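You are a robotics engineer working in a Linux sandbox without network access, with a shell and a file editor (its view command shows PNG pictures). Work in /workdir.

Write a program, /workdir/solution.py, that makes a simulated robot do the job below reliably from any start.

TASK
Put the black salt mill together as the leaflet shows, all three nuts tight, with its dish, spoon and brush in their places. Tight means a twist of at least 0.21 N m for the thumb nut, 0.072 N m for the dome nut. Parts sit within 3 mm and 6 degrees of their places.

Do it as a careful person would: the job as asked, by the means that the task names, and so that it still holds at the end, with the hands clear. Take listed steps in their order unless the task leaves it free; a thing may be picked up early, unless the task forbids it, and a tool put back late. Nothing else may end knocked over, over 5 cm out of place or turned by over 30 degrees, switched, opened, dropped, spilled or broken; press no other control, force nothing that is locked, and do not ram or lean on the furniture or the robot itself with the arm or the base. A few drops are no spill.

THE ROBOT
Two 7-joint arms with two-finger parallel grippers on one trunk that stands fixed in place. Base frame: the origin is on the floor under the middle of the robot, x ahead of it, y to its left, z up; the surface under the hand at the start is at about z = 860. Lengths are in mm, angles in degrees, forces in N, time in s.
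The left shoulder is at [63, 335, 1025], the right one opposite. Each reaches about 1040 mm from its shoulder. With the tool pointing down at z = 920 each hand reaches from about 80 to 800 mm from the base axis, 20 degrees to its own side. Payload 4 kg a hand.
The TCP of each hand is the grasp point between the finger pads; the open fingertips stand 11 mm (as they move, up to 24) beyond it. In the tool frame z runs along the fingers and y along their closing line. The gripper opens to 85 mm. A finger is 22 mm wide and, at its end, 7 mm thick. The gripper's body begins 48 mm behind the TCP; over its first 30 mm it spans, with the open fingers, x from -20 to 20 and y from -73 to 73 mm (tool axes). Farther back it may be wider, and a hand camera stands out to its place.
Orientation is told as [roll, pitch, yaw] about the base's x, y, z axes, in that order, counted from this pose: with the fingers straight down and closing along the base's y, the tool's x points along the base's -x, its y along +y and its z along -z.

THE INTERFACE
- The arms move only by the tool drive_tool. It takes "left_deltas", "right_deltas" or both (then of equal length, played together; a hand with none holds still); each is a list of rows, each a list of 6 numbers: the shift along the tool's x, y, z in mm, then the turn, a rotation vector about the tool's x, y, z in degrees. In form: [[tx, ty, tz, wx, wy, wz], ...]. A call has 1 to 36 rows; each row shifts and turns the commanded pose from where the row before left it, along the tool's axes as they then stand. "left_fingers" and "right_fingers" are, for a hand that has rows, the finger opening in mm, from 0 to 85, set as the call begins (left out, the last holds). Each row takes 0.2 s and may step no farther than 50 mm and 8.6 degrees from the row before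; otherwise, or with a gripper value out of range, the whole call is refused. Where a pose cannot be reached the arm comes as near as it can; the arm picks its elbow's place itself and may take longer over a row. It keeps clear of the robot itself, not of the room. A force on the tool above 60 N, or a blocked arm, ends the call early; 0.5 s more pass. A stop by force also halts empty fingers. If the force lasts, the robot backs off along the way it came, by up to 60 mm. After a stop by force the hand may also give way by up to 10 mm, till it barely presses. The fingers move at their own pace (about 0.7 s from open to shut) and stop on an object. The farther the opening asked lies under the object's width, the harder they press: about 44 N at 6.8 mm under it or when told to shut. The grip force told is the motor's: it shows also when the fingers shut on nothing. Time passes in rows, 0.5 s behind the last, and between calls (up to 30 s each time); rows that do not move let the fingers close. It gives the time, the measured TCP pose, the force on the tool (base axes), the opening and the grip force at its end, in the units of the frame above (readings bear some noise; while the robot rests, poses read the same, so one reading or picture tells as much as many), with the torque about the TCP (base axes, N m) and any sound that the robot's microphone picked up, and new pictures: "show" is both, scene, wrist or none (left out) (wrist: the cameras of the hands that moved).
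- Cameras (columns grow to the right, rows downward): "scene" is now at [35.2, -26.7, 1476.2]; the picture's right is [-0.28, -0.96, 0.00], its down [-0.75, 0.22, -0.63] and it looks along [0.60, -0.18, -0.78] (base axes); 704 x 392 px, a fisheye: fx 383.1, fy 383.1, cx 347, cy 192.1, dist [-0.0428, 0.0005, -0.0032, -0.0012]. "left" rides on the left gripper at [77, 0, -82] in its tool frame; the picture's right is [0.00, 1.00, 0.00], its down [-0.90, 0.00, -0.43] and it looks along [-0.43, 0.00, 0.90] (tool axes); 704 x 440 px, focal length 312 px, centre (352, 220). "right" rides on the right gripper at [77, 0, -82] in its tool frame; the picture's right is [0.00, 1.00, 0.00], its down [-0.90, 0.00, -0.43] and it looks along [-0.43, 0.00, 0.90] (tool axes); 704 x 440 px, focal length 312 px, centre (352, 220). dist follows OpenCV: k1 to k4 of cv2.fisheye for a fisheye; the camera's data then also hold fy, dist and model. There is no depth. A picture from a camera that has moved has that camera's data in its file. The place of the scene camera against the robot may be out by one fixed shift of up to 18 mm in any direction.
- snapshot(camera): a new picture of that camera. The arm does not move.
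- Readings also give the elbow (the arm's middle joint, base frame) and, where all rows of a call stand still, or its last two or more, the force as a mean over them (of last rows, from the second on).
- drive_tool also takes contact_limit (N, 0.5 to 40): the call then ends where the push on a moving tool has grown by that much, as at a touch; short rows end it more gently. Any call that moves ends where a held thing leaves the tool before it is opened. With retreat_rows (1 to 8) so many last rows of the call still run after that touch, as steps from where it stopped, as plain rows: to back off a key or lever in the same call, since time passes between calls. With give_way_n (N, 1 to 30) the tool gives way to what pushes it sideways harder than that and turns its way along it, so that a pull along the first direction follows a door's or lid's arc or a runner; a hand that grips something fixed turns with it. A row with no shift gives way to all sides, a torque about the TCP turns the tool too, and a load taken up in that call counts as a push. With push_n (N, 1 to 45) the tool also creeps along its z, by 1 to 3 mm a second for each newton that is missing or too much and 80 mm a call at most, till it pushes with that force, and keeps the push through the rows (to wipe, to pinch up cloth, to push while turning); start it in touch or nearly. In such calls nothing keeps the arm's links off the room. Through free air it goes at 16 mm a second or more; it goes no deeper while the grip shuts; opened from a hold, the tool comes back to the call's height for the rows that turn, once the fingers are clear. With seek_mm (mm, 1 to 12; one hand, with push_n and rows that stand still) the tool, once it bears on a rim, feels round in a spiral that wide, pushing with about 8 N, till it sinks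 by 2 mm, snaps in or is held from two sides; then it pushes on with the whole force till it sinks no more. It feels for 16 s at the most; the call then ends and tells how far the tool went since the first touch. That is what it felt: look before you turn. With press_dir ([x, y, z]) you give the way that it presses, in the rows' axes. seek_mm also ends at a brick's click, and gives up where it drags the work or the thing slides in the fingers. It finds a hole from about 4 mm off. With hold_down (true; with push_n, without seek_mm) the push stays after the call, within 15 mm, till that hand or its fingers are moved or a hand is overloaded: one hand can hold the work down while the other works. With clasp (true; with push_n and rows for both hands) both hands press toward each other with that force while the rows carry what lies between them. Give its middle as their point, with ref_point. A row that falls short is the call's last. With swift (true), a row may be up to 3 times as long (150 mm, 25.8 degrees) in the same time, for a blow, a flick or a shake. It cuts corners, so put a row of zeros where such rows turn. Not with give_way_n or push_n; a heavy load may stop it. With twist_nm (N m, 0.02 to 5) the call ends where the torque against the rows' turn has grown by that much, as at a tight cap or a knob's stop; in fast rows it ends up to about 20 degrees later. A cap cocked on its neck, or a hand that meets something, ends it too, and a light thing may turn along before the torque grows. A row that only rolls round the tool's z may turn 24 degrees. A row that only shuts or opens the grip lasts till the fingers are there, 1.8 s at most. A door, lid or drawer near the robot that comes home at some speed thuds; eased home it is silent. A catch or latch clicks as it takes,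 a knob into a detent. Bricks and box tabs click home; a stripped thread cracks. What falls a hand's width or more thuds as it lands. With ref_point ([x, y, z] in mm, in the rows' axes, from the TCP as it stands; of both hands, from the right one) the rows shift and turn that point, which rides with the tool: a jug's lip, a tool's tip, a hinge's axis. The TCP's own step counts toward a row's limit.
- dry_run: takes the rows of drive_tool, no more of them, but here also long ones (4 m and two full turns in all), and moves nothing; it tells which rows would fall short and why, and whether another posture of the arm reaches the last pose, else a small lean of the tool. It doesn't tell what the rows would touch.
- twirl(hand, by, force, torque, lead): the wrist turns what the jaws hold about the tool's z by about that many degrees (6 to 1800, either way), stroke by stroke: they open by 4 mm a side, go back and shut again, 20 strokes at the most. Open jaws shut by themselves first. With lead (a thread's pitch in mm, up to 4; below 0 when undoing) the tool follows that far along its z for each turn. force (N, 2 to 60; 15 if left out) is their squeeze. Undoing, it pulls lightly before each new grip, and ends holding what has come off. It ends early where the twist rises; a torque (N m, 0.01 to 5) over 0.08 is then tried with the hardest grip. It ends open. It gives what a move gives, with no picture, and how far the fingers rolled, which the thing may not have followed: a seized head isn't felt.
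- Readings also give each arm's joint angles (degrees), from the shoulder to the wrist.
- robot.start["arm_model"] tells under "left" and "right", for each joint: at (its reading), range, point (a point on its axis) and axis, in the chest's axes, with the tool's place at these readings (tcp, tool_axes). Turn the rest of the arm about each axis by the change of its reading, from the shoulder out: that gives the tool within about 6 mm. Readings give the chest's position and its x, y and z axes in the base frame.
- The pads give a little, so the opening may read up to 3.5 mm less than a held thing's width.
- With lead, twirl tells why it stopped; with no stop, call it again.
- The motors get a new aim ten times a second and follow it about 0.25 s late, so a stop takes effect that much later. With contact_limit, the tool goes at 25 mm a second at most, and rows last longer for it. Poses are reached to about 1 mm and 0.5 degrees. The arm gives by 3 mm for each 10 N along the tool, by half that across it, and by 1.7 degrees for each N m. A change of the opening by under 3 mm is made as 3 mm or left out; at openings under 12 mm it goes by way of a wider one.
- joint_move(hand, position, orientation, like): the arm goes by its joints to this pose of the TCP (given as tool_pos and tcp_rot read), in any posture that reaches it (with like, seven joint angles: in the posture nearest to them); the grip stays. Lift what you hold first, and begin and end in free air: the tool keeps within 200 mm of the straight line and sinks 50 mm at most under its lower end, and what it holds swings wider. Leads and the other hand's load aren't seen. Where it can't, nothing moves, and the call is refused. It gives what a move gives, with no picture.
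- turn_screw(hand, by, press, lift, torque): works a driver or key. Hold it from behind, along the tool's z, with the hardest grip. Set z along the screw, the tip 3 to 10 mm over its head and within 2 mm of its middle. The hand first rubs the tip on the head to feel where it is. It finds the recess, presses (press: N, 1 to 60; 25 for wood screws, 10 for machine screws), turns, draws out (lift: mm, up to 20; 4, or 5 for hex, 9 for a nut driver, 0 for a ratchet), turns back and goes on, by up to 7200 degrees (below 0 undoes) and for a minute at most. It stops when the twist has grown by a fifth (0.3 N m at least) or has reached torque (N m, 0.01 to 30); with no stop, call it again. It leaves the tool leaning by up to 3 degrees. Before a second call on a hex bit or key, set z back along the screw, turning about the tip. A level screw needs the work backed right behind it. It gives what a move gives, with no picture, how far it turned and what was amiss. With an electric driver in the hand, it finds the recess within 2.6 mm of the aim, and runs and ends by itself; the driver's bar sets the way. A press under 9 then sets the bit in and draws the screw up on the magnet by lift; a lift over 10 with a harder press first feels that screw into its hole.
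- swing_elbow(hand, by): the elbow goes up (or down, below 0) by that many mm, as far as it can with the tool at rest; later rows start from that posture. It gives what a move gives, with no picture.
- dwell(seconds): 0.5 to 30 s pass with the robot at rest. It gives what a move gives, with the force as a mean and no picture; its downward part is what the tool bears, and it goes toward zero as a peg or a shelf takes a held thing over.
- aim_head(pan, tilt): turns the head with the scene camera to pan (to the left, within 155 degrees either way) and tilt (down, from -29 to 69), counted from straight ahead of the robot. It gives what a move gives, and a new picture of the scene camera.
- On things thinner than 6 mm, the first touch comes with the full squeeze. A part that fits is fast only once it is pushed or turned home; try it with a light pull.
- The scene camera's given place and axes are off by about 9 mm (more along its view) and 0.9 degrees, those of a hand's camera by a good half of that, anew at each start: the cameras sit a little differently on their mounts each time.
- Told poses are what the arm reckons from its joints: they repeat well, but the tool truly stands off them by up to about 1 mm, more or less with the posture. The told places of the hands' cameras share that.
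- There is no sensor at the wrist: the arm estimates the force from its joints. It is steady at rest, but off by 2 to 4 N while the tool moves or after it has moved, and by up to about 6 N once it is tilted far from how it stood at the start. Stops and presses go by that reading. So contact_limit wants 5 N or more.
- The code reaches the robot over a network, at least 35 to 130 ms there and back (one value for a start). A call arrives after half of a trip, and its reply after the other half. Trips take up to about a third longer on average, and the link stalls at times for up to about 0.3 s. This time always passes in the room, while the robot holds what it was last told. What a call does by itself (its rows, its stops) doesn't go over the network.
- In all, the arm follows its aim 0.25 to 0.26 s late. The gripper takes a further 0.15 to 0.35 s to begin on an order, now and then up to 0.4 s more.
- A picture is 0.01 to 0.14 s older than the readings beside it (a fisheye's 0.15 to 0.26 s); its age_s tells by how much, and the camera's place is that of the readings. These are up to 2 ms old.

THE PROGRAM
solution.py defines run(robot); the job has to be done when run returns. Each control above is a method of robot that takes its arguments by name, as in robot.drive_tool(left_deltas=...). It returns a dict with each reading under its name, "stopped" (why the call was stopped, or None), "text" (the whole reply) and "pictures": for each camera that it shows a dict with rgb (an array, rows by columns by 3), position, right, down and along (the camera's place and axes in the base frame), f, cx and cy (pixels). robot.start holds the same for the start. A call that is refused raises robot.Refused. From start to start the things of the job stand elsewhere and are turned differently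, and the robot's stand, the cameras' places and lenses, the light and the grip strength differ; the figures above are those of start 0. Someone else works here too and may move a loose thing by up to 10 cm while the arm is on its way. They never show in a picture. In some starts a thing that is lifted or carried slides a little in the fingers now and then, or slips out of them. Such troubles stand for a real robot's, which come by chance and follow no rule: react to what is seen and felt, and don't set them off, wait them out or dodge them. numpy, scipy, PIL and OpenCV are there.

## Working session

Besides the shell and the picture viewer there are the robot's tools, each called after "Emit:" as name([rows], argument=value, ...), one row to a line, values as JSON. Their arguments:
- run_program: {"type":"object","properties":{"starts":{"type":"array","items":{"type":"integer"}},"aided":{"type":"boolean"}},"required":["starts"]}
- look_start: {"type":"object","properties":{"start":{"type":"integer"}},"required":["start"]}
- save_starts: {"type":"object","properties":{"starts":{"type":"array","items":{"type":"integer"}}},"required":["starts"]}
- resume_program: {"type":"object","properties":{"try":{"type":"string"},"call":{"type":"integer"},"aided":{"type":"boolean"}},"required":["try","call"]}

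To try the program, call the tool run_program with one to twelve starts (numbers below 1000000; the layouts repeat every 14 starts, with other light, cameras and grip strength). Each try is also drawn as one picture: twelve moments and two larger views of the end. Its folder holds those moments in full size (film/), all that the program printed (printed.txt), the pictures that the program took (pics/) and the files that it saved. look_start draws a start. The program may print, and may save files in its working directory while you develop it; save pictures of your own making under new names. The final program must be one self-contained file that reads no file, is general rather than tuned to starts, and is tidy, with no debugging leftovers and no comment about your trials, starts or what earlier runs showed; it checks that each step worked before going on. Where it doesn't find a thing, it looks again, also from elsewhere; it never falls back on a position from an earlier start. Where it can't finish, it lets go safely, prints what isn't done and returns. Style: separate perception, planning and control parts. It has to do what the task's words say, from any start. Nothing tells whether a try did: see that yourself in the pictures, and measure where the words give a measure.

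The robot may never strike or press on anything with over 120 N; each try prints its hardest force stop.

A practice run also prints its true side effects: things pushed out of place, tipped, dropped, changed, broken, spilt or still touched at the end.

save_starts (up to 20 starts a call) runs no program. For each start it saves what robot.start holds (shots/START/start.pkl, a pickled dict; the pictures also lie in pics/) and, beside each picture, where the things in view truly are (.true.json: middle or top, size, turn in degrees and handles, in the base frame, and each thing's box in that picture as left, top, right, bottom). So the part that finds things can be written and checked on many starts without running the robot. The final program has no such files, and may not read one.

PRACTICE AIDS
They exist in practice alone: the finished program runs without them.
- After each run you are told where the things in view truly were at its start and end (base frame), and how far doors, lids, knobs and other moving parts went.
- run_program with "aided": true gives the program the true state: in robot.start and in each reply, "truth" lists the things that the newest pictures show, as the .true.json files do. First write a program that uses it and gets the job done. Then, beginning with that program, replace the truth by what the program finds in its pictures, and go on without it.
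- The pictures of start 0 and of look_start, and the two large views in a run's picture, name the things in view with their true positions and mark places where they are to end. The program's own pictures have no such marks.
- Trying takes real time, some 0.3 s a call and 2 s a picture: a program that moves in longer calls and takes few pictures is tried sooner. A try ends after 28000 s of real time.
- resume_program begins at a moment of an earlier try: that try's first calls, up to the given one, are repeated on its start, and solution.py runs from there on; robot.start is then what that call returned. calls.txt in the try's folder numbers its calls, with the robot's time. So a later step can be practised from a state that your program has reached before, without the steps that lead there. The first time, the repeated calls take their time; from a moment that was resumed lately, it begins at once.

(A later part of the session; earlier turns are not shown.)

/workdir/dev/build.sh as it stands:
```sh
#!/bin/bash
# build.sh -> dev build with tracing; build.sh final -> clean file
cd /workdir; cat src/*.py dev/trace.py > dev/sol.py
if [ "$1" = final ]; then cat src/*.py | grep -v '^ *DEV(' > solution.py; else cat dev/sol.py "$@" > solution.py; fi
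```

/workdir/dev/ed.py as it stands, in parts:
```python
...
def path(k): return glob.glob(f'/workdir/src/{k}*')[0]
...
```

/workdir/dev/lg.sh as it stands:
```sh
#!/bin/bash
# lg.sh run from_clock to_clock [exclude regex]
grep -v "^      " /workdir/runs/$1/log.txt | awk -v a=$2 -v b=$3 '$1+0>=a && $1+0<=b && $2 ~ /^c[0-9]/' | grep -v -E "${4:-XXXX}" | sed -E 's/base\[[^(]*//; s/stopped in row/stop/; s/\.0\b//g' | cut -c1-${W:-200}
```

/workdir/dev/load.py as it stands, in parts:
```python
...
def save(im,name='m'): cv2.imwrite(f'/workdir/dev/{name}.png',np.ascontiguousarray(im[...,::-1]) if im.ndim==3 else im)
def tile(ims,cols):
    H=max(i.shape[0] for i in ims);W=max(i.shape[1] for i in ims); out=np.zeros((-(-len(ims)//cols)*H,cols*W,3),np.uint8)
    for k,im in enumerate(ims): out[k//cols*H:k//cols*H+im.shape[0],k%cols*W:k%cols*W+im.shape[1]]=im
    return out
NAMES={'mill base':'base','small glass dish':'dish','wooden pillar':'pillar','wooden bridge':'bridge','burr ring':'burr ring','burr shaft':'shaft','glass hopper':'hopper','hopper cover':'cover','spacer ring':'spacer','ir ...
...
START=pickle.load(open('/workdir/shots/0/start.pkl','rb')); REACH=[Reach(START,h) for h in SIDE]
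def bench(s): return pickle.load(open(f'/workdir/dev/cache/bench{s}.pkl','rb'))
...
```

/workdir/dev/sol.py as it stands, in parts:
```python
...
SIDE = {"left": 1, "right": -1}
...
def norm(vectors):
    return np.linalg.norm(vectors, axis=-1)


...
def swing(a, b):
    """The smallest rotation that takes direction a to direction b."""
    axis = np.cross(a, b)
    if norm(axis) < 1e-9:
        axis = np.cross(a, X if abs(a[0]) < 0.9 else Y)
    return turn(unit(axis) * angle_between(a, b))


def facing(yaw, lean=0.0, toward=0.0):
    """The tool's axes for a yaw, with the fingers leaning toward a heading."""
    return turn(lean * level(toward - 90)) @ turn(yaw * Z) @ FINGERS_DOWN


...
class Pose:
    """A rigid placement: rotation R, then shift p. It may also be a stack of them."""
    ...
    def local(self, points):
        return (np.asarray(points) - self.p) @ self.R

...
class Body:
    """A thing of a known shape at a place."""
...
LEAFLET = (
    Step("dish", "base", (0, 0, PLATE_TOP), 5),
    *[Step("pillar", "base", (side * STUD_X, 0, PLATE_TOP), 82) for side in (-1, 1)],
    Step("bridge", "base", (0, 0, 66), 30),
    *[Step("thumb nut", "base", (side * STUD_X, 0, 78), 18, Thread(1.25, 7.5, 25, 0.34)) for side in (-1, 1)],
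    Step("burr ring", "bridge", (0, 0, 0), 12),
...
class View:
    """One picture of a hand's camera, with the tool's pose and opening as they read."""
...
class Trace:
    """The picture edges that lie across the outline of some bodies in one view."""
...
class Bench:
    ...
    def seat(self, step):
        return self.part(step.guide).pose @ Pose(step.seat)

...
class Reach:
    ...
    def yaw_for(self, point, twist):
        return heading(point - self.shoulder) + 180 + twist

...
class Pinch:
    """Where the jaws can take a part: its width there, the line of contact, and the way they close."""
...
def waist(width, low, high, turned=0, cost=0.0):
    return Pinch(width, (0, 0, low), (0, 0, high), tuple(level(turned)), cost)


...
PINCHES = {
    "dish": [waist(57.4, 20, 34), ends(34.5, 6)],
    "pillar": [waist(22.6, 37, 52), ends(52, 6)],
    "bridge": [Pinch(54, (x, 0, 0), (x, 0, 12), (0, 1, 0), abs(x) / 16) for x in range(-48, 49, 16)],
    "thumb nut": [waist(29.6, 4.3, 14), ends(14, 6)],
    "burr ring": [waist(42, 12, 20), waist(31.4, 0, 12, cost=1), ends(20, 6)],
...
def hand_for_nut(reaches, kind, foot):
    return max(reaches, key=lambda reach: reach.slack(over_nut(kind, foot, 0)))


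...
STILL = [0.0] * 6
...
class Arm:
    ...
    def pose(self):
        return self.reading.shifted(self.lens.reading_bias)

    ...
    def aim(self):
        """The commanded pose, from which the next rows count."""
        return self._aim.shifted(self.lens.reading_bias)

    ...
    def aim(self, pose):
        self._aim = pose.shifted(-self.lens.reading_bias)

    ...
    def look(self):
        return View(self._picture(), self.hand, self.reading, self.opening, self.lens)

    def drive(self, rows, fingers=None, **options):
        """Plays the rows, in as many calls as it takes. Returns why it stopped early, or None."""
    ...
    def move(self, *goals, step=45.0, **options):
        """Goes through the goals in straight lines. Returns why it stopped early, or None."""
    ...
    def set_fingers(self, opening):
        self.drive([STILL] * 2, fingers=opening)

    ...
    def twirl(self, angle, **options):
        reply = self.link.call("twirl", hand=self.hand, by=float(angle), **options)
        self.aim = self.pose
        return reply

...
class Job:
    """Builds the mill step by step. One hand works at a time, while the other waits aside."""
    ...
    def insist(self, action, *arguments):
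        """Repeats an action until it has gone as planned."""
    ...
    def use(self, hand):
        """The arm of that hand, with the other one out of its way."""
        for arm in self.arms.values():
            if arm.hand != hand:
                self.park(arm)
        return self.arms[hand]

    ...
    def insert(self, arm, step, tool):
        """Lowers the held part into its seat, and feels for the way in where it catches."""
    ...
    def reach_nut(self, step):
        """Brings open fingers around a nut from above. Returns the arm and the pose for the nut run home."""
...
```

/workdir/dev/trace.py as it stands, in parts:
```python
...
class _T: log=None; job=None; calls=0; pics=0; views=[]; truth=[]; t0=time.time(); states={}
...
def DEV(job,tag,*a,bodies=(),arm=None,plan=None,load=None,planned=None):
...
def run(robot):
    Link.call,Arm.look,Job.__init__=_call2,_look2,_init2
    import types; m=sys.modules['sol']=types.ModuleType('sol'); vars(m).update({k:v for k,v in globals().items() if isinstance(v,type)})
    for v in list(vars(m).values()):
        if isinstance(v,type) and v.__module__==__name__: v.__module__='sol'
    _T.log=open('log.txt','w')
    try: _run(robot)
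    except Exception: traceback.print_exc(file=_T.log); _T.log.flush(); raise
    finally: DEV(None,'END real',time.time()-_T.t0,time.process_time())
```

```bash
cd /workdir; for s in 9 3 6; do echo == $s; W=170 dev/lg.sh 014_start$s 0 2300 | grep -E "MISHAP|SURVEY|SOUND|PLAN|seek|wiggle|load|twirl|NO ROUTE|SHIFT|drawn|set down" | sed -E 's/\| off.*w[0-9.]+ ?//; s/ c[0-9.]+ \|/ |/g'; done
```

```text
== 9
100 c104 p26 SURVEY 860.7 [] 
141 c112 p28 SHIFT None
162 c128 p31 PLAN dish left w57.4 g1.8 | [436 127 917] l0 w[54 0 13] o16 | [544 -57 913] l0 w[75 0 62] o16 c0 ->tilt0
217 c173 p41 PLAN pillar left w22.6 g1.7 | [424 201 938] l-0 w[55 0 -13] o16 | [482 -31 935] l0 w[69 0 64] o16 c0 ->tilt0
275 c218 p51 PLAN pillar left w22.6 g1.7 | [498 356 938] l10 w[46 5 28] o16 | [608 -79 935] l10 w[76 -7 -42] o16 c0.7 ->tilt0
333 c263 p61 PLAN bridge left w54 g3 | [600 187 901] l0 w[65 0 47] o16 | [545 -56 950] l0 w[81 0 17] o16 c0 ->tilt180
355 c276 p64 MISHAP the bridge slipped out of the fingers
449 c375 p88 SURVEY 860.7 [] 
496 c391 p91 PLAN bridge left w54 g3 | [601 187 901] l0 w[65 0 46] o16 | [544 -57 950] l0 w[81 0 17] o16 c0 ->tilt180
554 c436 p101 PLAN thumb nut left w29.6 g2.6 | [485 297 904] l0 w[52 0 -19] o16 | [482 -31 965] l0 w[74 0 64] o16 c0 ->tilt0
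563 c442 p103 MISHAP the thumb nut is no longer where it was
674 c553 p130 SURVEY 860.9 [] 
720 c569 p133 PLAN thumb nut left w29.6 g2.6 | [443 228 905] l0 w[50 0 -26] o16 | [481 -31 965] l0 w[74 0 64] o16 c0 ->tilt0
840 c610 p141   twirl [-0.87 -0.48 5] 920 
902 c612 p141   twirl [-0.97 -0.38 2.6] 720 
957 c614 p141   twirl [-0.27 0.02 0.7] 501 the twist at the wrist rose 
972 c616 p141   twirl [-0.27 0.22 0.7] 31 the twist at the wrist rose 
1011 c645 p146 PLAN thumb nut right w29.6 g5.7 | [356 260 889] l25 w[56 -24 -55] o16 | [549 187 908] l-30 w[67 -29 126] o16 c4.1 ->tilt0
1044 c662 p150   set down [-1.4 0.24 -0.33] 
1077 c685 p153 PLAN thumb nut right w29.6 g2.9 | [550 184 906] l10 w[71 -2 -11] o16 | [605 -85 966] l10 w[64 5 28] o16 c0.7 ->tilt0
1189 c723 p161   twirl [-0.44 0.33 3.7] 890 
1251 c725 p161   twirl [-0.44 -0.07 2.5] 720 
1316 c727 p161   twirl [-0.84 0.23 0.23] 553 the twist at the wrist rose 
1324 c729 p161   twirl [-0.34 0.23 -0.17] 60 
1338 c731 p161   twirl [0.26 -0.77 0.33] 1 the twist at the wrist rose 
1351 c733 p161   twirl [0.06 -0.47 -0.17] 1 the twist at the wrist rose 
1377 c756 p166 PLAN burr ring right w42 g5.4 | [545 -456 914] l0 w[60 0 60] o16 | [543 -56 963] l0 w[74 0 23] o16 c0 ->tilt0
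1436 c801 p176 PLAN shaft right w9.8 g1.8 | [665 -405 939] l0 w[77 0 13] o16 | [544 -56 1003] l0 w[80 0 53] o16 c0 ->tilt0
1459 c819 p181   load True
1470 c823 p181   seek -1.7 [-1.6 0.04 -1.7] stop 3 (right hand
1497 c847 p186 PLAN hopper right w50.4 g1.8 | [576 -268 929] l-0 w[65 0 -15] o16 | [544 -56 990] l0 w[78 0 38] o16 c0 ->tilt0
1556 c892 p196 PLAN cover right w53.8 g2.9 | [594 -352 906] l0 w[63 0 33] o16 | [543 -56 1005] l0 w[80 0 28] o16 c1 ->tilt0
1614 c937 p206 PLAN spacer right w19.6 g4.5 | [419 -292 906] l0 w[48 0 -42] o16 | [543 -56 1022] l0 w[83 0 43] o16 c0 ->tilt180
1673 c982 p216 PLAN crank right w18 g4.4 | [511 -308 906] l-0 w[54 0 85] o16 | [543 -56 1032] l0 w[85 0 58] o16 c0 ->tilt0
1707 c1004 p221   seek 0.37 [-2.9 0.04 0.37] stop 3 (right hand
1735 c1028 p226 PLAN grip right w23.4 g2.8 | [604 -452 920] l0 w[67 0 -46] o16 | [539 -115 1053] l4 w[82 3 47] o16 c0.3 ->tilt4
1774 c1050 p231   seek -6.2 [-0.87 -4.5 -6.2] stop 3 (right hand
1801 c1074 p236 PLAN dome nut right w21.4 g3 | [435 -250 905] l-0 w[49 0 -6] o16 | [543 -56 1042] l0 w[87 0 43] o16 c0 ->tilt0
1927 c1121 p244   twirl [-1.1 -0.92 2.5] 890 
1998 c1123 p244   twirl [0.52 -1.3 0.05] 900 
2061 c1125 p244   twirl [-1.3 -0.02 -1.3] 554 the twist at the wrist rose 
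2074 c1127 p244   twirl [-1.3 0.68 0.55] 2 the twist at the wrist rose 
2143 c1190 p252 PLAN spoon left w11.6 g5.3 | [547 343 937] l15 w[61 -15 -82] o16 | [520 11 947] l15 w[48 4 13] o16 c1.4 ->tilt0
2177 c1205 p256   load True
2182 c1208 p257   load True
2204 c1212 p257   seek 6.3 [4.8 -1 6.3] 
2223 c1214 p257   seek 4.8 [3.8 -1.5 4.8] 
2241 c1216 p257   seek 3.8 [1.5 -2.4 3.8] 
2247 c1221 p257 NO ROUTE left True [535.6 15.9 1021] [175.1 -55.3 92.1 94.4 75.4 80.9 -74.5] left hand would fall short: row 5, 6, 7, 8, 9, 10, 11, 12, 13, 14, 15, 16 (ro
2289 c1248 p262 PLAN brush left w11.4 g2.2 | [551 285 916] l35 w[27 -32 -54] o16 | [609 -13 926] l35 w[59 -34 -59] o16 c3.2 ->tilt0
== 3
99 c104 p26 SURVEY 859.3 [] 
158 c123 p29 PLAN pillar right w22.6 g5 | [734 79 900] l52 w[67 51 40] o16 | [560 34 924] l-20 w[85 19 -88] o16 c1.9 ->tilt0
190 c140 p33   set down [-0.4 0.05 0.2] stop 32 (right han
235 c169 p38 SHIFT [-39.8 -23 0]
247 c175 p38   drawn stop 12 (right han
280 c201 p43 PLAN dish left w57.4 g1.8 | [615 154 915] l5 w[64 -4 -45] o16 | [630 -21 912] l5 w[77 -4 -45] o16 c0.4 ->tilt0
335 c246 p53 PLAN pillar left w22.6 g1.7 | [551 42 918] l-0 w[69 0 58] o16 | [634 47 934] l-0 w[82 0 68] o16 c0 ->tilt0
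395 c291 p63 PLAN pillar left w22.6 g1.7 | [528 438 887] l-20 w[61 -19 81] o16 | [554 300 928] l70 w[102 -53 -88] o16 c7.1 ->tilt0
426 c308 p67   set down [-1.2 0.28 -0.63] stop 32 (left hand
444 c324 p70 PLAN pillar left w22.6 g1.7 | [549 283 936] l10 w[48 1 5] o16 | [623 -88 934] l10 w[74 3 17] o16 c0.7 ->tilt0
503 c369 p80 PLAN bridge left w54 g3.7 | [741 309 901] l5 w[85 5 81] o16 | [630 -20 950] l5 w[86 -5 -59] o16 c1.5 ->tilt180
563 c414 p90 PLAN thumb nut left w29.6 g2.6 | [633 228 903] l0 w[68 0 58] o16 | [634 47 964] l-0 w[87 0 68] o16 c0.1 ->tilt0
673 c452 p98   twirl [-1 -0.81 3.9] 890 
734 c454 p98   twirl [-0.94 -0.61 1.6] 720 
800 c456 p98   twirl [-1.3 -0.21 0.71] 553 the twist at the wrist rose 
813 c458 p98   twirl [-1 -0.81 0.71] 1 the twist at the wrist rose 
840 c481 p103 PLAN thumb nut left w29.6 g10.5 | [570 427 882] l60 w[95 -46 -92] o16 | [561 245 908] l-30 w[96 16 -48] o16 c2.5 ->tilt90
870 c498 p107   set down [0.07 0.81 -0.22] 
888 c514 p110 PLAN thumb nut left w29.6 g4.5 | [547 277 904] l40 w[18 -36 -56] o16 | [549 198 903] l-50 w[79 43 -89] o16 c5.4 ->tilt0
918 c531 p114   set down [0.57 1.4 0.44] stop 31 (left hand
935 c547 p117 PLAN thumb nut left w29.6 g2.9 | [551 211 904] l10 w[45 4 24] o16 | [623 -87 965] l10 w[78 0 3] o16 c1.3 ->tilt0
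952 c561 p120 MISHAP the thumb nut slipped out of the fingers
1045 c660 p144 SURVEY 859.2 [] 
1094 c679 p147 PLAN thumb nut right w29.6 g2.9 | [547 174 904] l10 w[70 -5 -24] o16 | [625 -92 965] l10 w[71 8 47] o16 c0.6 ->tilt0
1115 c694 p151   load True
1206 c717 p155   twirl [-0.88 -0.9 6.6] 900 
1267 c719 p155   twirl [-1.3 -0.7 4.4] 710 
1333 c721 p155   twirl [-1.1 -0.8 3.3] 553 the twist at the wrist rose 
1346 c723 p155   twirl [-0.08 -0.6 3.5] 1 the twist at the wrist rose 
1371 c746 p160 PLAN burr ring right w42 g7.9 | [745 -180 914] l10 w[72 -5 -25] o16 | [631 -24 962] l10 w[78 8 55] o16 c0.8 ->tilt0
1404 c768 p165   seek 0.1 [-0.6 -0.39 0.1] stop 3 (right hand
1431 c792 p170 PLAN shaft right w9.8 g1.8 | [734 -351 937] l5 w[79 0 -3] o16 | [629 -21 1002] l5 w[85 0 -1] o16 c0.4 ->tilt0
1476 c814 p175   seek 0.42 [-0.56 -2 0.42] 
1506 c838 p180 PLAN hopper right w50.4 g1.8 | [527 -373 928] l9 w[46 3 17] o16 | [629 -22 988] l10 w[75 5 27] o16 c0.6 ->tilt0
1565 c883 p190 PLAN cover right w53.8 g3.5 | [715 -267 906] l5 w[77 5 62] o16 | [630 -23 1005] l5 w[88 3 39] o16 c1.4 ->tilt0
1601 c905 p195   seek -0.22 [-1.8 0.7 -0.22] stop 3 (right hand
1627 c929 p200 PLAN spacer right w19.6 g4.5 | [510 -195 904] l5 w[52 4 55] o16 | [629 -22 1020] l5 w[88 -1 -5] o16 c1 ->tilt180
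1642 c942 p203 MISHAP the spacer slipped out of the fingers
1739 c1044 p227 SURVEY 859.3 [] 
1782 c1057 p230 PLAN spacer right w19.6 g4.5 | [509 -196 905] l5 w[49 2 21] o16 | [628 -23 1020] l5 w[88 -1 -5] o16 c0.9 ->tilt0
1839 c1102 p240 PLAN crank right w18 g4.4 | [607 -231 904] l5 w[63 5 73] o16 | [629 -23 1031] l5 w[90 1 10] o16 c1.5 ->tilt0
1883 c1124 p245   seek 0.64 [0.75 1.7 0.64] stop 3 (right hand
1912 c1148 p250 PLAN grip right w23.4 g2.8 | [614 -386 919] l0 w[67 0 -70] o16 | [585 -60 1052] l3 w[87 1 13] o16 c0.3 ->tilt3
1970 c1193 p260 PLAN dome nut right w21.4 g3 | [498 -306 904] l10 w[38 0 0] o16 | [629 -25 1041] l10 w[83 4 23] o16 c0.7 ->tilt0
2098 c1240 p268   twirl [0.1 0.75 4.3] 870 
2170 c1242 p268   twirl [-0.9 1.2 2.4] 910 
2224 c1244 p268   twirl [-1.1 1.3 1.6] 509 the twist at the wrist rose 
2237 c1246 p268   twirl [-0.2 -0.15 1.9] 2 the twist at the wrist rose 
== 6
108 c104 p26 SURVEY 860.2 [] 
155 c117 p29 PLAN shaft right w9.8 g5.5 | [643 -168 888] l-29 w[90 -25 83] o9 | [581 140 943] l70 w[37 69 48] o16 c7.6 ->tilt0
190 c134 p33   set down [1.6 1.6 0.21] stop 32 (right han
236 c163 p38 SHIFT None
256 c179 p41 PLAN dish left w57.4 g1.8 | [448 258 916] l-0 w[52 0 33] o16 | [544 -101 912] l-0 w[80 0 -43] o16 c0 ->tilt0
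315 c224 p51 PLAN pillar left w22.6 g1.7 | [554 242 938] l-0 w[64 0 -11] o16 | [557 -34 934] l-0 w[78 0 -48] o16 c0 ->tilt0
335 c239 p55   load True
367 c246 p56   seek 0.26 [0.28 -0.93 0.26] 
402 c273 p61 PLAN pillar right w22.6 g1.7 | [456 168 938] l-0 w[82 0 -67] o16 | [534 -169 934] l0 w[64 0 62] o16 c0 ->tilt0
470 c321 p71 PLAN bridge left w54 g3 | [687 126 900] l-0 w[81 0 -69] o16 | [544 -101 949] l-0 w[86 0 -58] o16 c0.4 ->tilt0
508 c343 p76   seek -0.31 [0.28 -0.84 -0.31] stop 3 (left hand)
537 c367 p81 PLAN thumb nut left w29.6 g2.6 | [701 291 904] l0 w[78 0 -63] o16 | [557 -35 965] l-0 w[83 0 -48] o16 c0 ->tilt0
554 c381 p84 MISHAP the thumb nut slipped out of the fingers
569 c394 p87 PLAN thumb nut left w29.6 g2.6 | [494 344 904] l0 w[53 0 -50] o16 | [557 -35 965] l-0 w[83 0 -48] o16 c0 ->tilt0
695 c435 p95   twirl [-1.2 -0.42 3.8] 880 
758 c437 p95   twirl [-0.76 0.08 1.1] 730 
826 c439 p95   twirl [-0.86 -0.32 0.19] 553 the twist at the wrist rose 
840 c441 p95   twirl [0.34 -0.02 0.29] 1 the twist at the wrist rose 
958 c553 p121 SURVEY 860.5 [] 
1004 c569 p124 PLAN thumb nut left w29.6 g2.9 | [658 205 906] l10 w[62 -8 -52] o16 | [532 -165 966] l10 w[76 -4 -21] o16 c0.7 ->tilt0
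1130 c610 p132   twirl [-0.82 0.81 4.7] 920 
1191 c612 p132   twirl [-0.22 0.61 2.6] 720 
1247 c614 p132   twirl [-0.82 0.41 0.32] 502 the twist at the wrist rose 
1260 c616 p132   twirl [-0.52 1 0.02] 1 the twist at the wrist rose 
1289 c639 p137 PLAN burr ring right w42 g5.4 | [719 -364 913] l0 w[83 0 26] o16 | [545 -101 963] l0 w[71 0 55] o16 c0 ->tilt0
1327 c661 p142   seek -0.87 [-0.15 -1.1 -0.87] stop 3 (right hand
1361 c688 p147 PLAN shaft left w9.8 g1.8 | [578 163 951] l5 w[63 -1 -9] o16 | [543 -100 1003] l5 w[85 -1 -8] o16 c0.3 ->tilt0
1380 c701 p150   SOUND [heard: thud]
1380 c701 p150 MISHAP the shaft slipped out of the fingers
1480 c800 p174 SURVEY 860.8 [] 
1529 c816 p177 PLAN shaft left w9.8 g1.8 | [579 163 951] l5 w[63 -2 -22] o16 | [543 -101 1003] l5 w[85 -1 -8] o16 c0.3 ->tilt0
1550 c830 p180   SOUND [heard: thud]
1550 c830 p180 MISHAP the shaft slipped out of the fingers
1652 c929 p204 SURVEY 860.3 [] 
1709 c948 p207 PLAN shaft right w9.8 g1.8 | [561 13 932] l-0 w[76 0 20] o16 | [545 -102 1003] l0 w[78 0 -15] o16 c0 ->tilt0
1734 c966 p212   load True
1770 c993 p217 PLAN hopper right w50.4 g1.8 | [475 -486 928] l-1 w[58 0 11] o16 | [544 -101 989] l0 w[75 0 -15] o16 c0 ->tilt0
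1833 c1038 p227 PLAN cover right w53.8 g3.5 | [743 -445 906] l10 w[73 -7 -39] o16 | [541 -102 1006] l10 w[63 -4 -22] o16 c1.3 ->tilt0
1896 c1083 p237 PLAN spacer right w19.6 g4.5 | [577 -433 905] l-0 w[62 0 -21] o16 | [544 -102 1021] l0 w[81 0 -22] o16 c0 ->tilt0
1956 c1128 p247 PLAN crank right w18 g4.4 | [577 -344 905] l0 w[61 0 64] o16 | [544 -103 1032] l0 w[82 0 8] o16 c0 ->tilt0
1994 c1150 p252   seek -0.07 [0.72 1.5 -0.07] stop 3 (right hand
2025 c1174 p257 PLAN grip right w23.4 g2.8 | [608 -477 919] l5 w[63 -4 -48] o16 | [594 -70 1052] l2 w[91 0 6] o16 c0.1 ->tilt3
2087 c1219 p267 PLAN dome nut right w21.4 g3 | [608 -385 904] l-0 w[64 0 42] o16 | [544 -102 1042] l0 w[84 0 -22] o16 c0 ->tilt0
2215 c1266 p275   twirl [-0.23 0.71 3.4] 890 
2287 c1268 p275   twirl [0.27 0.51 1.4] 900 
```

```bash
cd /workdir; cat >> dev/load.py <<'E'
class Run:
    def __init__(s,name):
        s.d=f'/workdir/runs/{name}'; s.meta={m[0]:m for m in pickle.load(open(s.d+'/st/views.pkl','rb'))}
        s.calls=sorted(int(f[:-4]) for f in os.listdir(s.d+'/st') if f[0].isdigit()); s.log=open(s.d+'/log.txt').read().split('\n')
        s.files=[f for f in sorted(glob.glob(s.d+'/pics/*.png'),key=lambda f:int(os.path.basename(f).split('_')[0])) if '000_' not in os.path.basename(f)[:4]]
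    def state(s,call):
        c=max(k for k in s.calls if k<=max(call,s.calls[0])); st=pickle.load(open(f'{s.d}/st/{c}.pkl','rb')); b=st['bench']
        b.top,b.plain,b.walls=pickle.load(open(f'{s.d}/st/big{b.surveys}.pkl','rb')); return st
    def view(s,p):
        _,call,hand,reading,opening,told,joints,T=s.meta[p]; f=s.files[p-1]
        pic=json.load(open(f[:-4]+'.json')); pic['rgb']=cv2.imread(f)[...,::-1]; assert norm(told.p-pic['position'])<1,(f,told.p,pic['position'])
        v=View(pic,hand,reading,opening,s.state(call)['arms'][hand][0]); v.truth=T; v.joints=joints; v.call=call; return v
    def lines(s,tag): return [(int(l.split()[1][1:]),int(l.split()[2][1:]),l) for l in s.log if len(l.split())>3 and l.split()[3]==tag]
E
cat > dev/t20.py <<'E'
from load import *
for name in sys.argv[1:]:
    r=Run(name); print(name)
    plans=r.lines('PLAN')
    for c,p,l in r.lines('taken'):
        kind=r.state(c)['arms'][r.meta[p][2]][1].kind; out=[]
        sl={pp:ll for cc,pp,ll in r.lines('slide')}
        for q in (p,p+1,p+2):
            if q!=p and q not in sl: break
            m=r.meta[q]; T=[t for t in m[7] if NAMES[t['name']]==kind]
            if not T: out.append('-'); continue
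            t=min(T,key=lambda t:norm(m[3].p-t['centre'])); loc=m[3].local(t['centre'])
            if q==p or not out or out[0]=='-': loc0=loc
            out.append(f"{(loc-loc0).round(1)} t{t['tilt']}"+(' '+sl[q].split(']',1)[1] if q in sl else ''))
            if q in sl and (norm(loc-loc0)>1.8 or float(sl[q].split()[-1])>1): out.append('!!')
        if '!!' in out: print('  ',kind,p,' | '.join(out))
E
cd dev; python t20.py 014_start{4,9,3,6}
```

```text
014_start4
   thumb nut 114 [0. 0. 0.] t0 | [ 2.4  0.3 -0.2] t0  [-0.79 -0.12 0.53] -2.8 0.98 | !! | [ 1.7 -0.3  0.1] t0  [-0.86 -0.12 0.58] -2.8 1.0
   shaft 137 [0. 0. 0.] t0 | [ 0.2  0.9 -0.9] t1  [0.43 0 -0.84] -0.06 0.36 | [ 0.   0.2 -0.2] t0  [1.2 0.03 1.4] 3.2 3.8 | !!
   spoon 220 [0. 0. 0.] t1 | [-0.6  1.   0.2] t1  [0.83 -0.14 -0.9] 0.5 1.0 | [-0.3  0.6  0.1] t0  [0.64 -0.15 -0.66] 0.83 1.3 | !!
014_start9
   shaft 179 [0. 0. 0.] t1 | [ 0.2 -0.3  0.2] t0  [0.35 0.06 -0.09] 0.63 0.72 | [-0.5 -0.3  0.8] t1  [0.94 0.01 1.7] 4.0 4.0 | !!
   spoon 255 [0. 0. 0.] t2 | [ 0.   0.1 -0.3] t2  [-2.2 0.04 0.74] -1.4 3.0 | !! | [-0.4  0.3  0.1] t2  [9.4 -0.21 -6.2] -3.5 10.4 | !!
014_start3
   thumb nut 113 [0. 0. 0.] t90 | [ 0.5 -0.9 -0.4] t1  [-3.3 -0.06 5.6] 0.53 1.7 | !!
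   thumb nut 150 [0. 0. 0.] t0 | [-1.5  1.   7.2] t1  [-1.2 -0.01 7.6] -2.5 9.2 | !! | [-1.   0.9  8.1] t3  [-0.27 0.02 0.31] -0.69 0.18 | !!
   shaft 173 [0. 0. 0.] t0 | [0.7 0.4 0.1] t0  [0.06 -0.06 -1.0] -0.94 1.2 | !! | [0.5 0.1 0.9] t0  [-0.78 -0.08 -0.12] -0.67 1.6 | !!
014_start6
   shaft 32 [0. 0. 0.] t99 | [ 1.1  0.2 -0.5] t0  [0.39 -0.08 -0.97] 1.8 1.3 | !!
   pillar 54 [0. 0. 0.] t0 | [-1.   0.1 -2.5] t0  [0.46 -0.04 -2.5] -0.53 2.5 | !! | [-0.8 -0.4 -2.4] t1  [0.05 -0.01 -0.01] 0.08 0.08 | !!
   thumb nut 127 [0. 0. 0.] t0 | [ 0.5  0.2 -0.9] t0  [-0.42 0.04 0.65] -5.3 1.1 | !! | [-0.1  0.6 -0. ] t0  [-0.19 0.04 0.42] -5.0 1.1 | !!
   shaft 210 [0. 0. 0.] t0 | [-0.3  0.6 -0. ] t1  [0.49 0.09 -0.84] -0.89 0.6 | [-0.4  0.1  0.8] t1  [1.6 0.07 -0] 1.1 2.8 | !!
```

```bash
cd /workdir/dev; cat > t21.py <<'E'
from load import *
ims=[]
for name,ps in (('014_start9',(255,256,257)),('014_start9',(179,180,181)),('014_start9',(263,264,269))):
    r=Run(name); st=r.state(r.meta[ps[0]][1]); load=st['arms'][r.meta[ps[0]][2]][1]
    for p in ps:
        v=r.view(p); b=Body(load.kind,v.tool@load.hold) if load else [b for b in st['bench'].loose if b.kind=='brush'][0]
        im=v.rgb.copy(); t=Trace([b],v,(),b.middle,1)
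        for q in t.pixels: cv2.circle(im,(int(q[0]*8),int(q[1]*8)),6,(0,255,255),-1,cv2.LINE_AA,3)
        ims.append(im[::-1,::-1][:,150:554])
save(tile(ims,3))
E
python t21.py
```

```text
(no output)
```

View /workdir/dev/m.png

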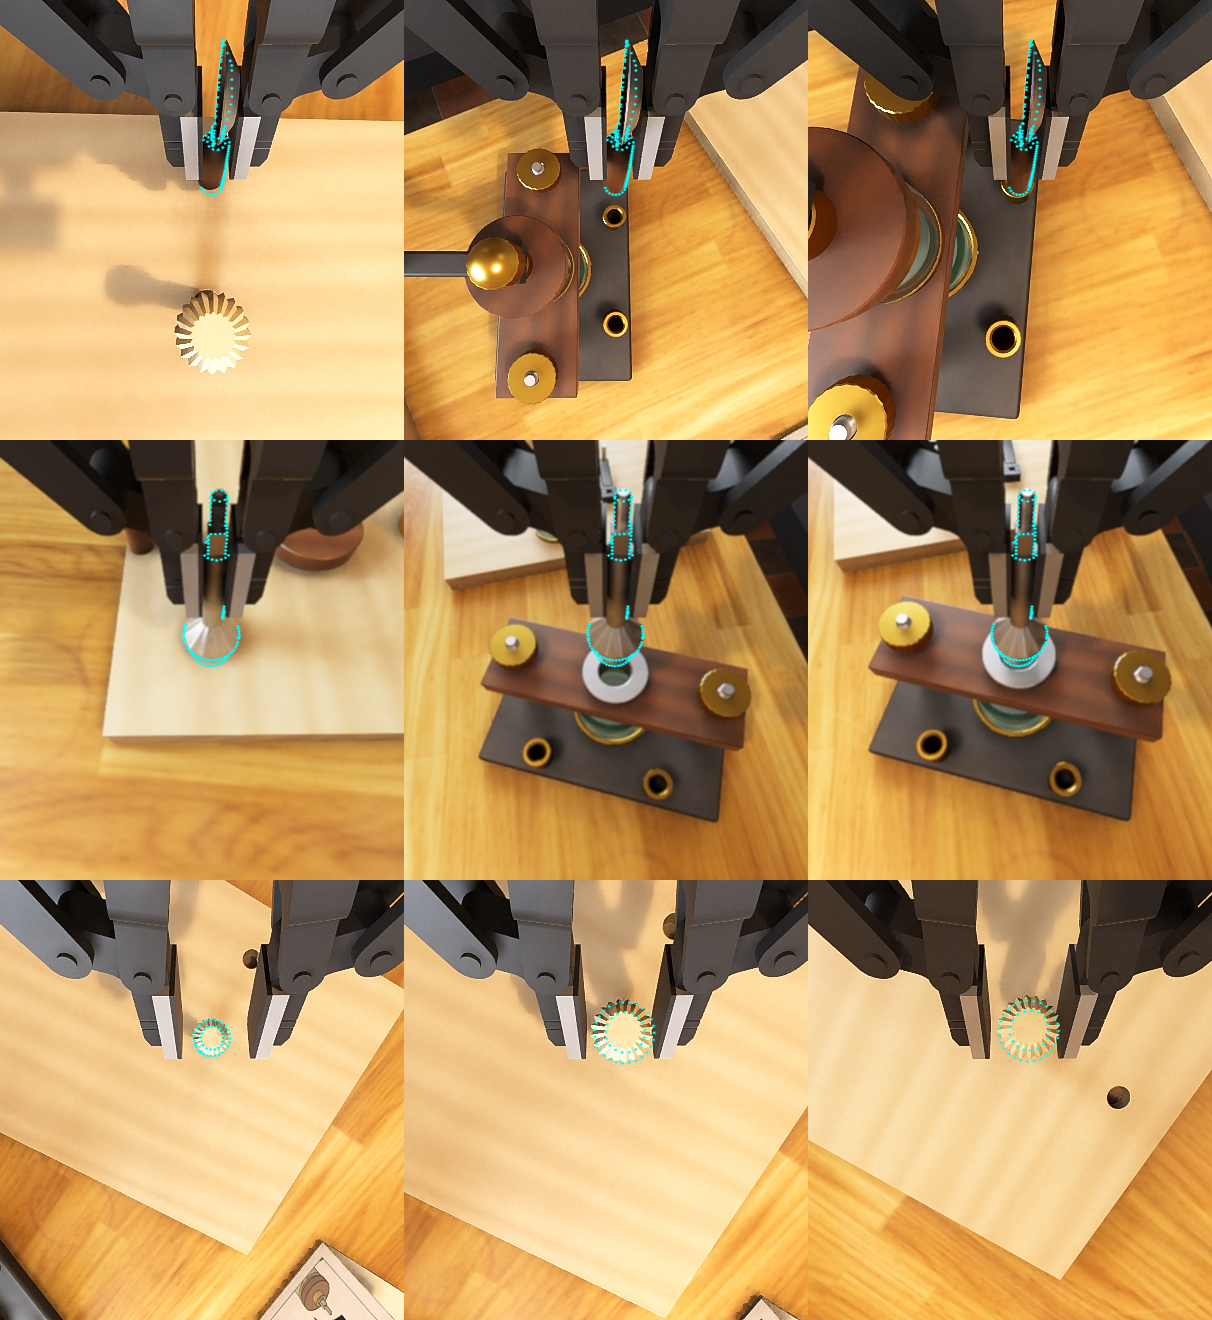

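```bash
cd /workdir/dev; cat > t22.py <<'E'
from load import *
print({k:np.round(v,1).tolist() for k,v in START['arm_model']['left'].items() if k in('range','at')})
for name in sys.argv[1:]:
    r=Run(name); print(name)
    for h in SIDE:
        J=np.array([[p,*m[6]] for p,m in r.meta.items() if m[2]==h]).round().astype(int)
        print(h,' '.join(f'{j[0]}:{j[1]},{j[2]},{j[3]},{j[5]}' for j in J[::max(1,len(J)//22)]))
E
python t22.py 014_start{4,9,3}; for s in 4 9 3 6; do grep -c dry ../runs/014_start$s/log.txt; done
```

```text
{'at': [33.0, 10.8, -6.5, 70.5, 1.2, 98.8, 140.9], 'range': [[-175.0, 175.0], [-126.0, 126.0], [-175.0, 175.0], [2.0, 145.0], [-175.0, 175.0], [-117.0, 117.0], [-175.0, 175.0]]}
014_start4
left 3:113,-25,105,24 8:112,-39,96,57 13:127,-34,85,39 30:29,44,46,-26 35:46,34,34,-19 40:5,45,46,-26 45:39,28,32,-14 50:27,30,43,-18 55:46,36,25,-14 60:2,57,35,-28 65:39,33,18,-10 70:7,37,40,-20 75:48,20,24,17 80:35,29,35,-16 97:15,41,38,-21 102:34,28,22,-11 107:17,34,-20,21 112:6,33,16,-9 117:32,42,-21,24 192:46,50,-3,2 197:15,40,2,-12 212:24,30,-6,3 217:-14,36,-13,20 222:6,38,-22,9 227:-10,36,-16,22 232:26,42,-8,5 237:27,36,-16,19
right 15:-14,12,1,0 19:15,15,6,8 23:28,34,21,-10 84:-12,10,10,-2 88:12,11,7,4 92:29,28,24,-10 122:20,58,2,12 126:17,55,14,-11 130:48,54,-2,12 134:9,53,-1,12 138:37,46,-10,3 142:16,51,13,-23 146:23,49,10,-5 150:47,51,-7,17 154:0,31,-16,22 158:38,52,-20,16 162:8,37,8,-18 166:14,39,4,-3 170:43,49,-22,28 174:-9,22,-37,28 178:-16,36,-4,-5 182:-11,30,-1,0 186:37,50,-20,16 190:17,38,-13,7 201:23,28,24,-25 205:38,45,-10,4
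014_start9
left 3:2,13,22,-5 8:-4,17,17,-30 13:30,10,29,-5 32:48,22,28,-11 37:42,54,31,-34 42:47,17,36,-11 47:51,44,40,-35 52:45,24,62,-22 57:50,56,29,-13 62:38,42,46,-30 67:39,14,12,-3 72:24,28,48,-23 89:32,37,17,2 94:38,46,45,-32 99:38,22,32,0 104:41,22,36,-1 109:60,20,34,-11 114:39,35,69,-35 131:55,19,38,1 136:54,29,55,-28 144:75,10,57,4 153:160,-36,137,13 254:126,-55,94,44 259:22,51,-57,50 264:-58,44,-70,23 269:14,24,-16,58 274:-58,46,-71,23
right 15:-26,13,-14,3 21:-13,33,11,-9 27:27,43,-22,24 81:8,11,2,7 87:8,5,8,-1 123:27,13,14,11 129:23,6,14,0 148:69,48,-11,36 157:7,39,-30,15 163:27,50,-12,20 169:-16,33,-2,1 175:-5,57,8,-7 181:25,36,-9,5 187:11,33,7,-4 193:26,41,10,-17 199:-4,38,-2,2 205:7,23,2,0 211:22,36,-18,10 217:-13,26,-24,11 223:20,38,1,-12 229:-7,40,11,-7 235:7,26,-7,3 241:19,37,-23,13 247:26,36,-7,4
014_start3
left 3:-28,13,-16,4 8:-28,18,-16,-10 13:2,10,-4,2 34:22,43,-34,34 43:16,40,12,-20 48:23,56,-20,13 53:21,44,-36,36 58:26,51,-1,1 63:-1,28,28,-27 68:6,29,-13,19 73:13,24,10,-5 78:8,60,-4,16 83:9,61,20,-13 88:9,40,14,-22 93:16,44,13,-9 98:26,52,1,-1 103:-12,33,-20,24 108:2,31,-25,26 113:-40,33,-34,-45 118:23,24,10,0 123:18,16,-17,5 128:8,25,19,-9 145:21,32,-8,18 206:38,19,1,0 211:25,26,37,-17 274:14,42,18,0 279:-7,46,7,-21
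right 15:-7,12,10,-2 21:-4,35,31,-21 30:12,70,-6,-46 39:28,54,20,-27 137:23,11,20,-3 143:27,5,29,-2 152:18,38,0,-10 158:15,55,-12,23 164:18,48,-17,5 170:2,57,-9,19 176:22,54,-1,-11 182:0,21,10,-9 188:4,53,16,-25 194:26,51,-6,2 200:10,28,-24,26 218:20,21,-25,9 224:28,30,10,-2 230:24,27,25,-25 236:24,47,9,-19 242:5,38,-4,-2 248:0,38,26,-29 254:25,38,-4,2 260:-2,24,-21,23 266:31,46,-15,23 272:33,49,-8,18
0
20
0
0
```

```bash
cd /workdir; free -m | head -2; cat > dev/x4.py <<'E'

def _tr(arm,name):
    arm.look(); T=[t for t in _T.truth if NAMES.get(t['name'])==name]
    if not T: return None
    t=min(T,key=lambda t:norm(arm.pose.p-t['centre'])); return t['centre'],t['yaw'],t['tilt']
def _xrun(self):
    PINCHES['spoon']=[Pinch(4.3,(0,0.95,80),(0,0.95,97),(0,1,0))]; PINCHES['brush']=[waist(17.6,84,96)]
    self.insist(self.survey)
    for step in LEAFLET[-2:]:
        try: self.insist(self.mount,step)
        except Mishap: pass
    for step in LEAFLET[1:5]: self.insist(self.mount,step)
    step=LEAFLET[4]; self.use(hand_for_nut(self.reaches,step.kind,self.bench.seat(step).p).hand)
    arm,home=self.reach_nut(step)
    def tw(by,torque,force=25):
        r=arm.twirl(by,force=force,torque=torque,lead=1.25)
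        DEV(self,'  TW',by,torque,r.get('fingers rolled'),r['stopped'],_tr(arm,'thumb nut'))
        arm.move(Pose((*home.p[:2], max(arm.aim.p[2], home.p[2])), swing(arm.aim.z, -Z) @ arm.aim.R))
        return r
    DEV(self,'  T0',_tr(arm,'thumb nut'),[t for t in _T.truth if t['name']=='thumb nut'])
    for k in range(5):
        r=tw(1800,0.1)
        if r['stopped']: break
    DEV(self,'  TEXT',r['text'][:900].replace('\n',' ; '))
    def ramp(limit):
        arm.move(Pose(arm.aim.p,facing(arm.reach.yaw_for(home.p,arm.twist/2))),Pose(arm.aim.p,home.R))
        arm.set_fingers(0); DEV(self,'  R0',arm.told('wrist_torque'),_tr(arm,'thumb nut'))
        t0=arm.told('wrist_torque')[2]
        for k in range(14):
            arm.drive([[0,0,0,0,0,1.0],STILL,STILL]); t=arm.told('wrist_torque')[2]
            DEV(self,'  R',k,arm.told('tcp_rot')[2],round(1000*(t-t0)),_tr(arm,'thumb nut') if k%2 else '')
            if abs(t-t0)>limit: break
        arm.set_fingers(45); DEV(self,'  R1',arm.told('wrist_torque'),_tr(arm,'thumb nut'))
    tw(60,0.1); ramp(0.16)
    tw(60,0.21); tw(60,0.21); tw(60,0.34); tw(60,0.34); tw(60,0.34,45); tw(120,0.34); ramp(0.5)
    tw(120,0.5); tw(120,0.7); tw(120,1.0); tw(120,1.4)
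Job.run=_xrun
E
python - <<'E'
import sys; sys.path.insert(0,'/workdir/dev')
s=open('/workdir/dev/trace.py').read()
s=s.replace("time.process_time())","time.process_time(),__import__('resource').getrusage(0).ru_maxrss//1024)")
open('/workdir/dev/trace.py','w').write(s)
E
dev/build.sh dev/x4.py; (for i in $(seq 40); do sleep 30; top -bn1 | head -12 | tail -9; done > /tmp/top.txt 2>&1 &) 
```

```text
               total        used        free      shared  buff/cache   available
Mem:            3987         276        3791          13          87        3710
```

Emit:
run_program(starts=[4,10], aided=true)

```text
start 4: the program ran to its end; ended at 920 s after 470 calls; force stops 0; side effects: none; picture: runs/015_start4/film.png
truly, at the start (base frame, mm): mill base middle [534.0, 90.0, 908.0], turned -92.0 degrees; small glass dish middle [544.0, 277.0, 895.0], turned -166.0 degrees; wooden pillar middle [545.0, 464.0, 904.0], turned 33.0 degrees; wooden pillar middle [454.0, 331.0, 904.0], turned 81.0 degrees; wooden bridge middle [680.0, 402.0, 884.0], turned -83.0 degrees; burr ring middle [757.0, -169.0, 888.0], turned -32.0 degrees; burr shaft middle [720.0, -296.0, 913.0], turned -91.0 degrees; glass hopper middle [677.0, -127.0, 901.0], turned -133.0 degrees; hopper cover middle [562.0, -313.0, 886.0], turned -116.0 degrees; spacer ring middle [608.0, -210.0, 883.0], turned 57.0 degrees; iron crank middle [458.0, -278.0, 884.0], turned 55.0 degrees; wooden grip middle [491.0, -139.0, 894.0], turned 66.0 degrees; salt spoon middle [593.0, 477.0, 917.0], turned -83.0 degrees; burr brush middle [600.0, 413.0, 913.0], turned -83.0 degrees; thumb nut middle [583.0, 365.0, 885.0], turned -85.0 degrees; thumb nut middle [492.0, 450.0, 885.0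], turned 174.0 degrees
truly, at the end (base frame, mm): mill base middle [534.0, 91.0, 908.0], turned -92.0 degrees; small glass dish middle [544.0, 277.0, 895.0], turned -166.0 degrees; wooden pillar middle [528.0, 158.0, 900.0], turned -48.0 degrees; wooden pillar middle [521.0, 23.0, 900.0], turned 111.0 degrees; wooden bridge middle [524.0, 90.0, 932.0], turned -92.0 degrees; burr ring middle [757.0, -169.0, 888.0], turned -32.0 degrees; burr shaft middle [720.0, -296.0, 913.0], turned -91.0 degrees; glass hopper middle [677.0, -127.0, 901.0], turned -133.0 degrees; hopper cover middle [562.0, -313.0, 886.0], turned -116.0 degrees; iron crank middle [458.0, -278.0, 884.0], turned 55.0 degrees; wooden grip middle [491.0, -139.0, 894.0], turned 66.0 degrees; salt spoon middle [580.0, 134.0, 927.0], turned -90.0 degrees; burr brush middle [577.0, 44.0, 923.0], turned -175.0 degrees; thumb nut middle [583.0, 365.0, 885.0], turned -85.0 degrees; thumb nut middle [527.0, 159.0, 945.0], turned 126.0 degrees; dome nut middle [519.0, -191.0, 888.0], turned -106.0 degrees
Not done: dish not mounted, thumb nut not mounted, burr ring not mounted, shaft not mounted, hopper not mounted, cover not mounted, spacer not mounted, crank not mounted, grip not mounted, dome nut not mounted, thumb nut not tight.

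start 10: the program ran to its end; ended at 1051 s after 583 calls; force stops 0; side effects: none; picture: runs/015_start10/film.png
truly, at the start (base frame, mm): mill base middle [624.0, -59.0, 908.0], turned -44.0 degrees; small glass dish middle [623.0, 146.0, 895.0], turned 108.0 degrees; wooden pillar middle [511.0, 204.0, 904.0], turned 107.0 degrees; wooden pillar middle [481.0, 285.0, 904.0], turned -98.0 degrees; wooden bridge middle [722.0, 258.0, 884.0], turned -89.0 degrees; burr ring middle [794.0, -255.0, 888.0], turned 13.0 degrees; burr shaft middle [765.0, -424.0, 913.0], turned -96.0 degrees; glass hopper middle [693.0, -344.0, 901.0], turned -94.0 degrees; hopper cover middle [770.0, -349.0, 886.0], turned 100.0 degrees; spacer ring middle [585.0, -380.0, 883.0], turned -169.0 degrees; iron crank middle [502.0, -310.0, 868.0], turned 93.0 degrees; wooden grip middle [581.0, -419.0, 894.0], turned -26.0 degrees; salt spoon middle [642.0, 341.0, 917.0], turned -89.0 degrees; burr brush middle [644.0, 276.0, 913.0], turned -89.0 degrees; thumb nut middle [659.0, 221.0, 885.0], turned -148.0 degrees; thumb nut middle [486.0, 347.0, 885.0], turned -36.0 degrees
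truly, at the end (base frame, mm): mill base middle [624.0, -59.0, 908.0], turned -44.0 degrees; small glass dish middle [623.0, 146.0, 895.0], turned 108.0 degrees; wooden pillar middle [569.0, -19.0, 900.0], turned -170.0 degrees; wooden pillar middle [667.0, -113.0, 900.0], turned -115.0 degrees; wooden bridge middle [618.0, -65.0, 932.0], turned -44.0 degrees; burr ring middle [794.0, -255.0, 888.0], turned 13.0 degrees; burr shaft middle [765.0, -424.0, 913.0], turned -96.0 degrees; glass hopper middle [693.0, -344.0, 901.0], turned -94.0 degrees; hopper cover middle [770.0, -349.0, 886.0], turned 100.0 degrees; spacer ring middle [585.0, -380.0, 883.0], turned -169.0 degrees; iron crank middle [502.0, -310.0, 868.0], turned 93.0 degrees; wooden grip middle [581.0, -419.0, 894.0], turned -26.0 degrees; salt spoon middle [622.0, 4.0, 927.0], turned -41.0 degrees; burr brush middle [687.0, -57.0, 923.0], turned -151.0 degrees; thumb nut middle [568.0, -19.0, 945.0], turned -98.0 degrees; thumb nut middle [486.0, 347.0, 885.0], turned -36.0 degrees
Not done: dish not mounted, thumb nut not mounted, burr ring not mounted, shaft not mounted, hopper not mounted, cover not mounted, spacer not mounted, crank not mounted, grip not mounted, dome nut not mounted, thumb nut not tight.
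```

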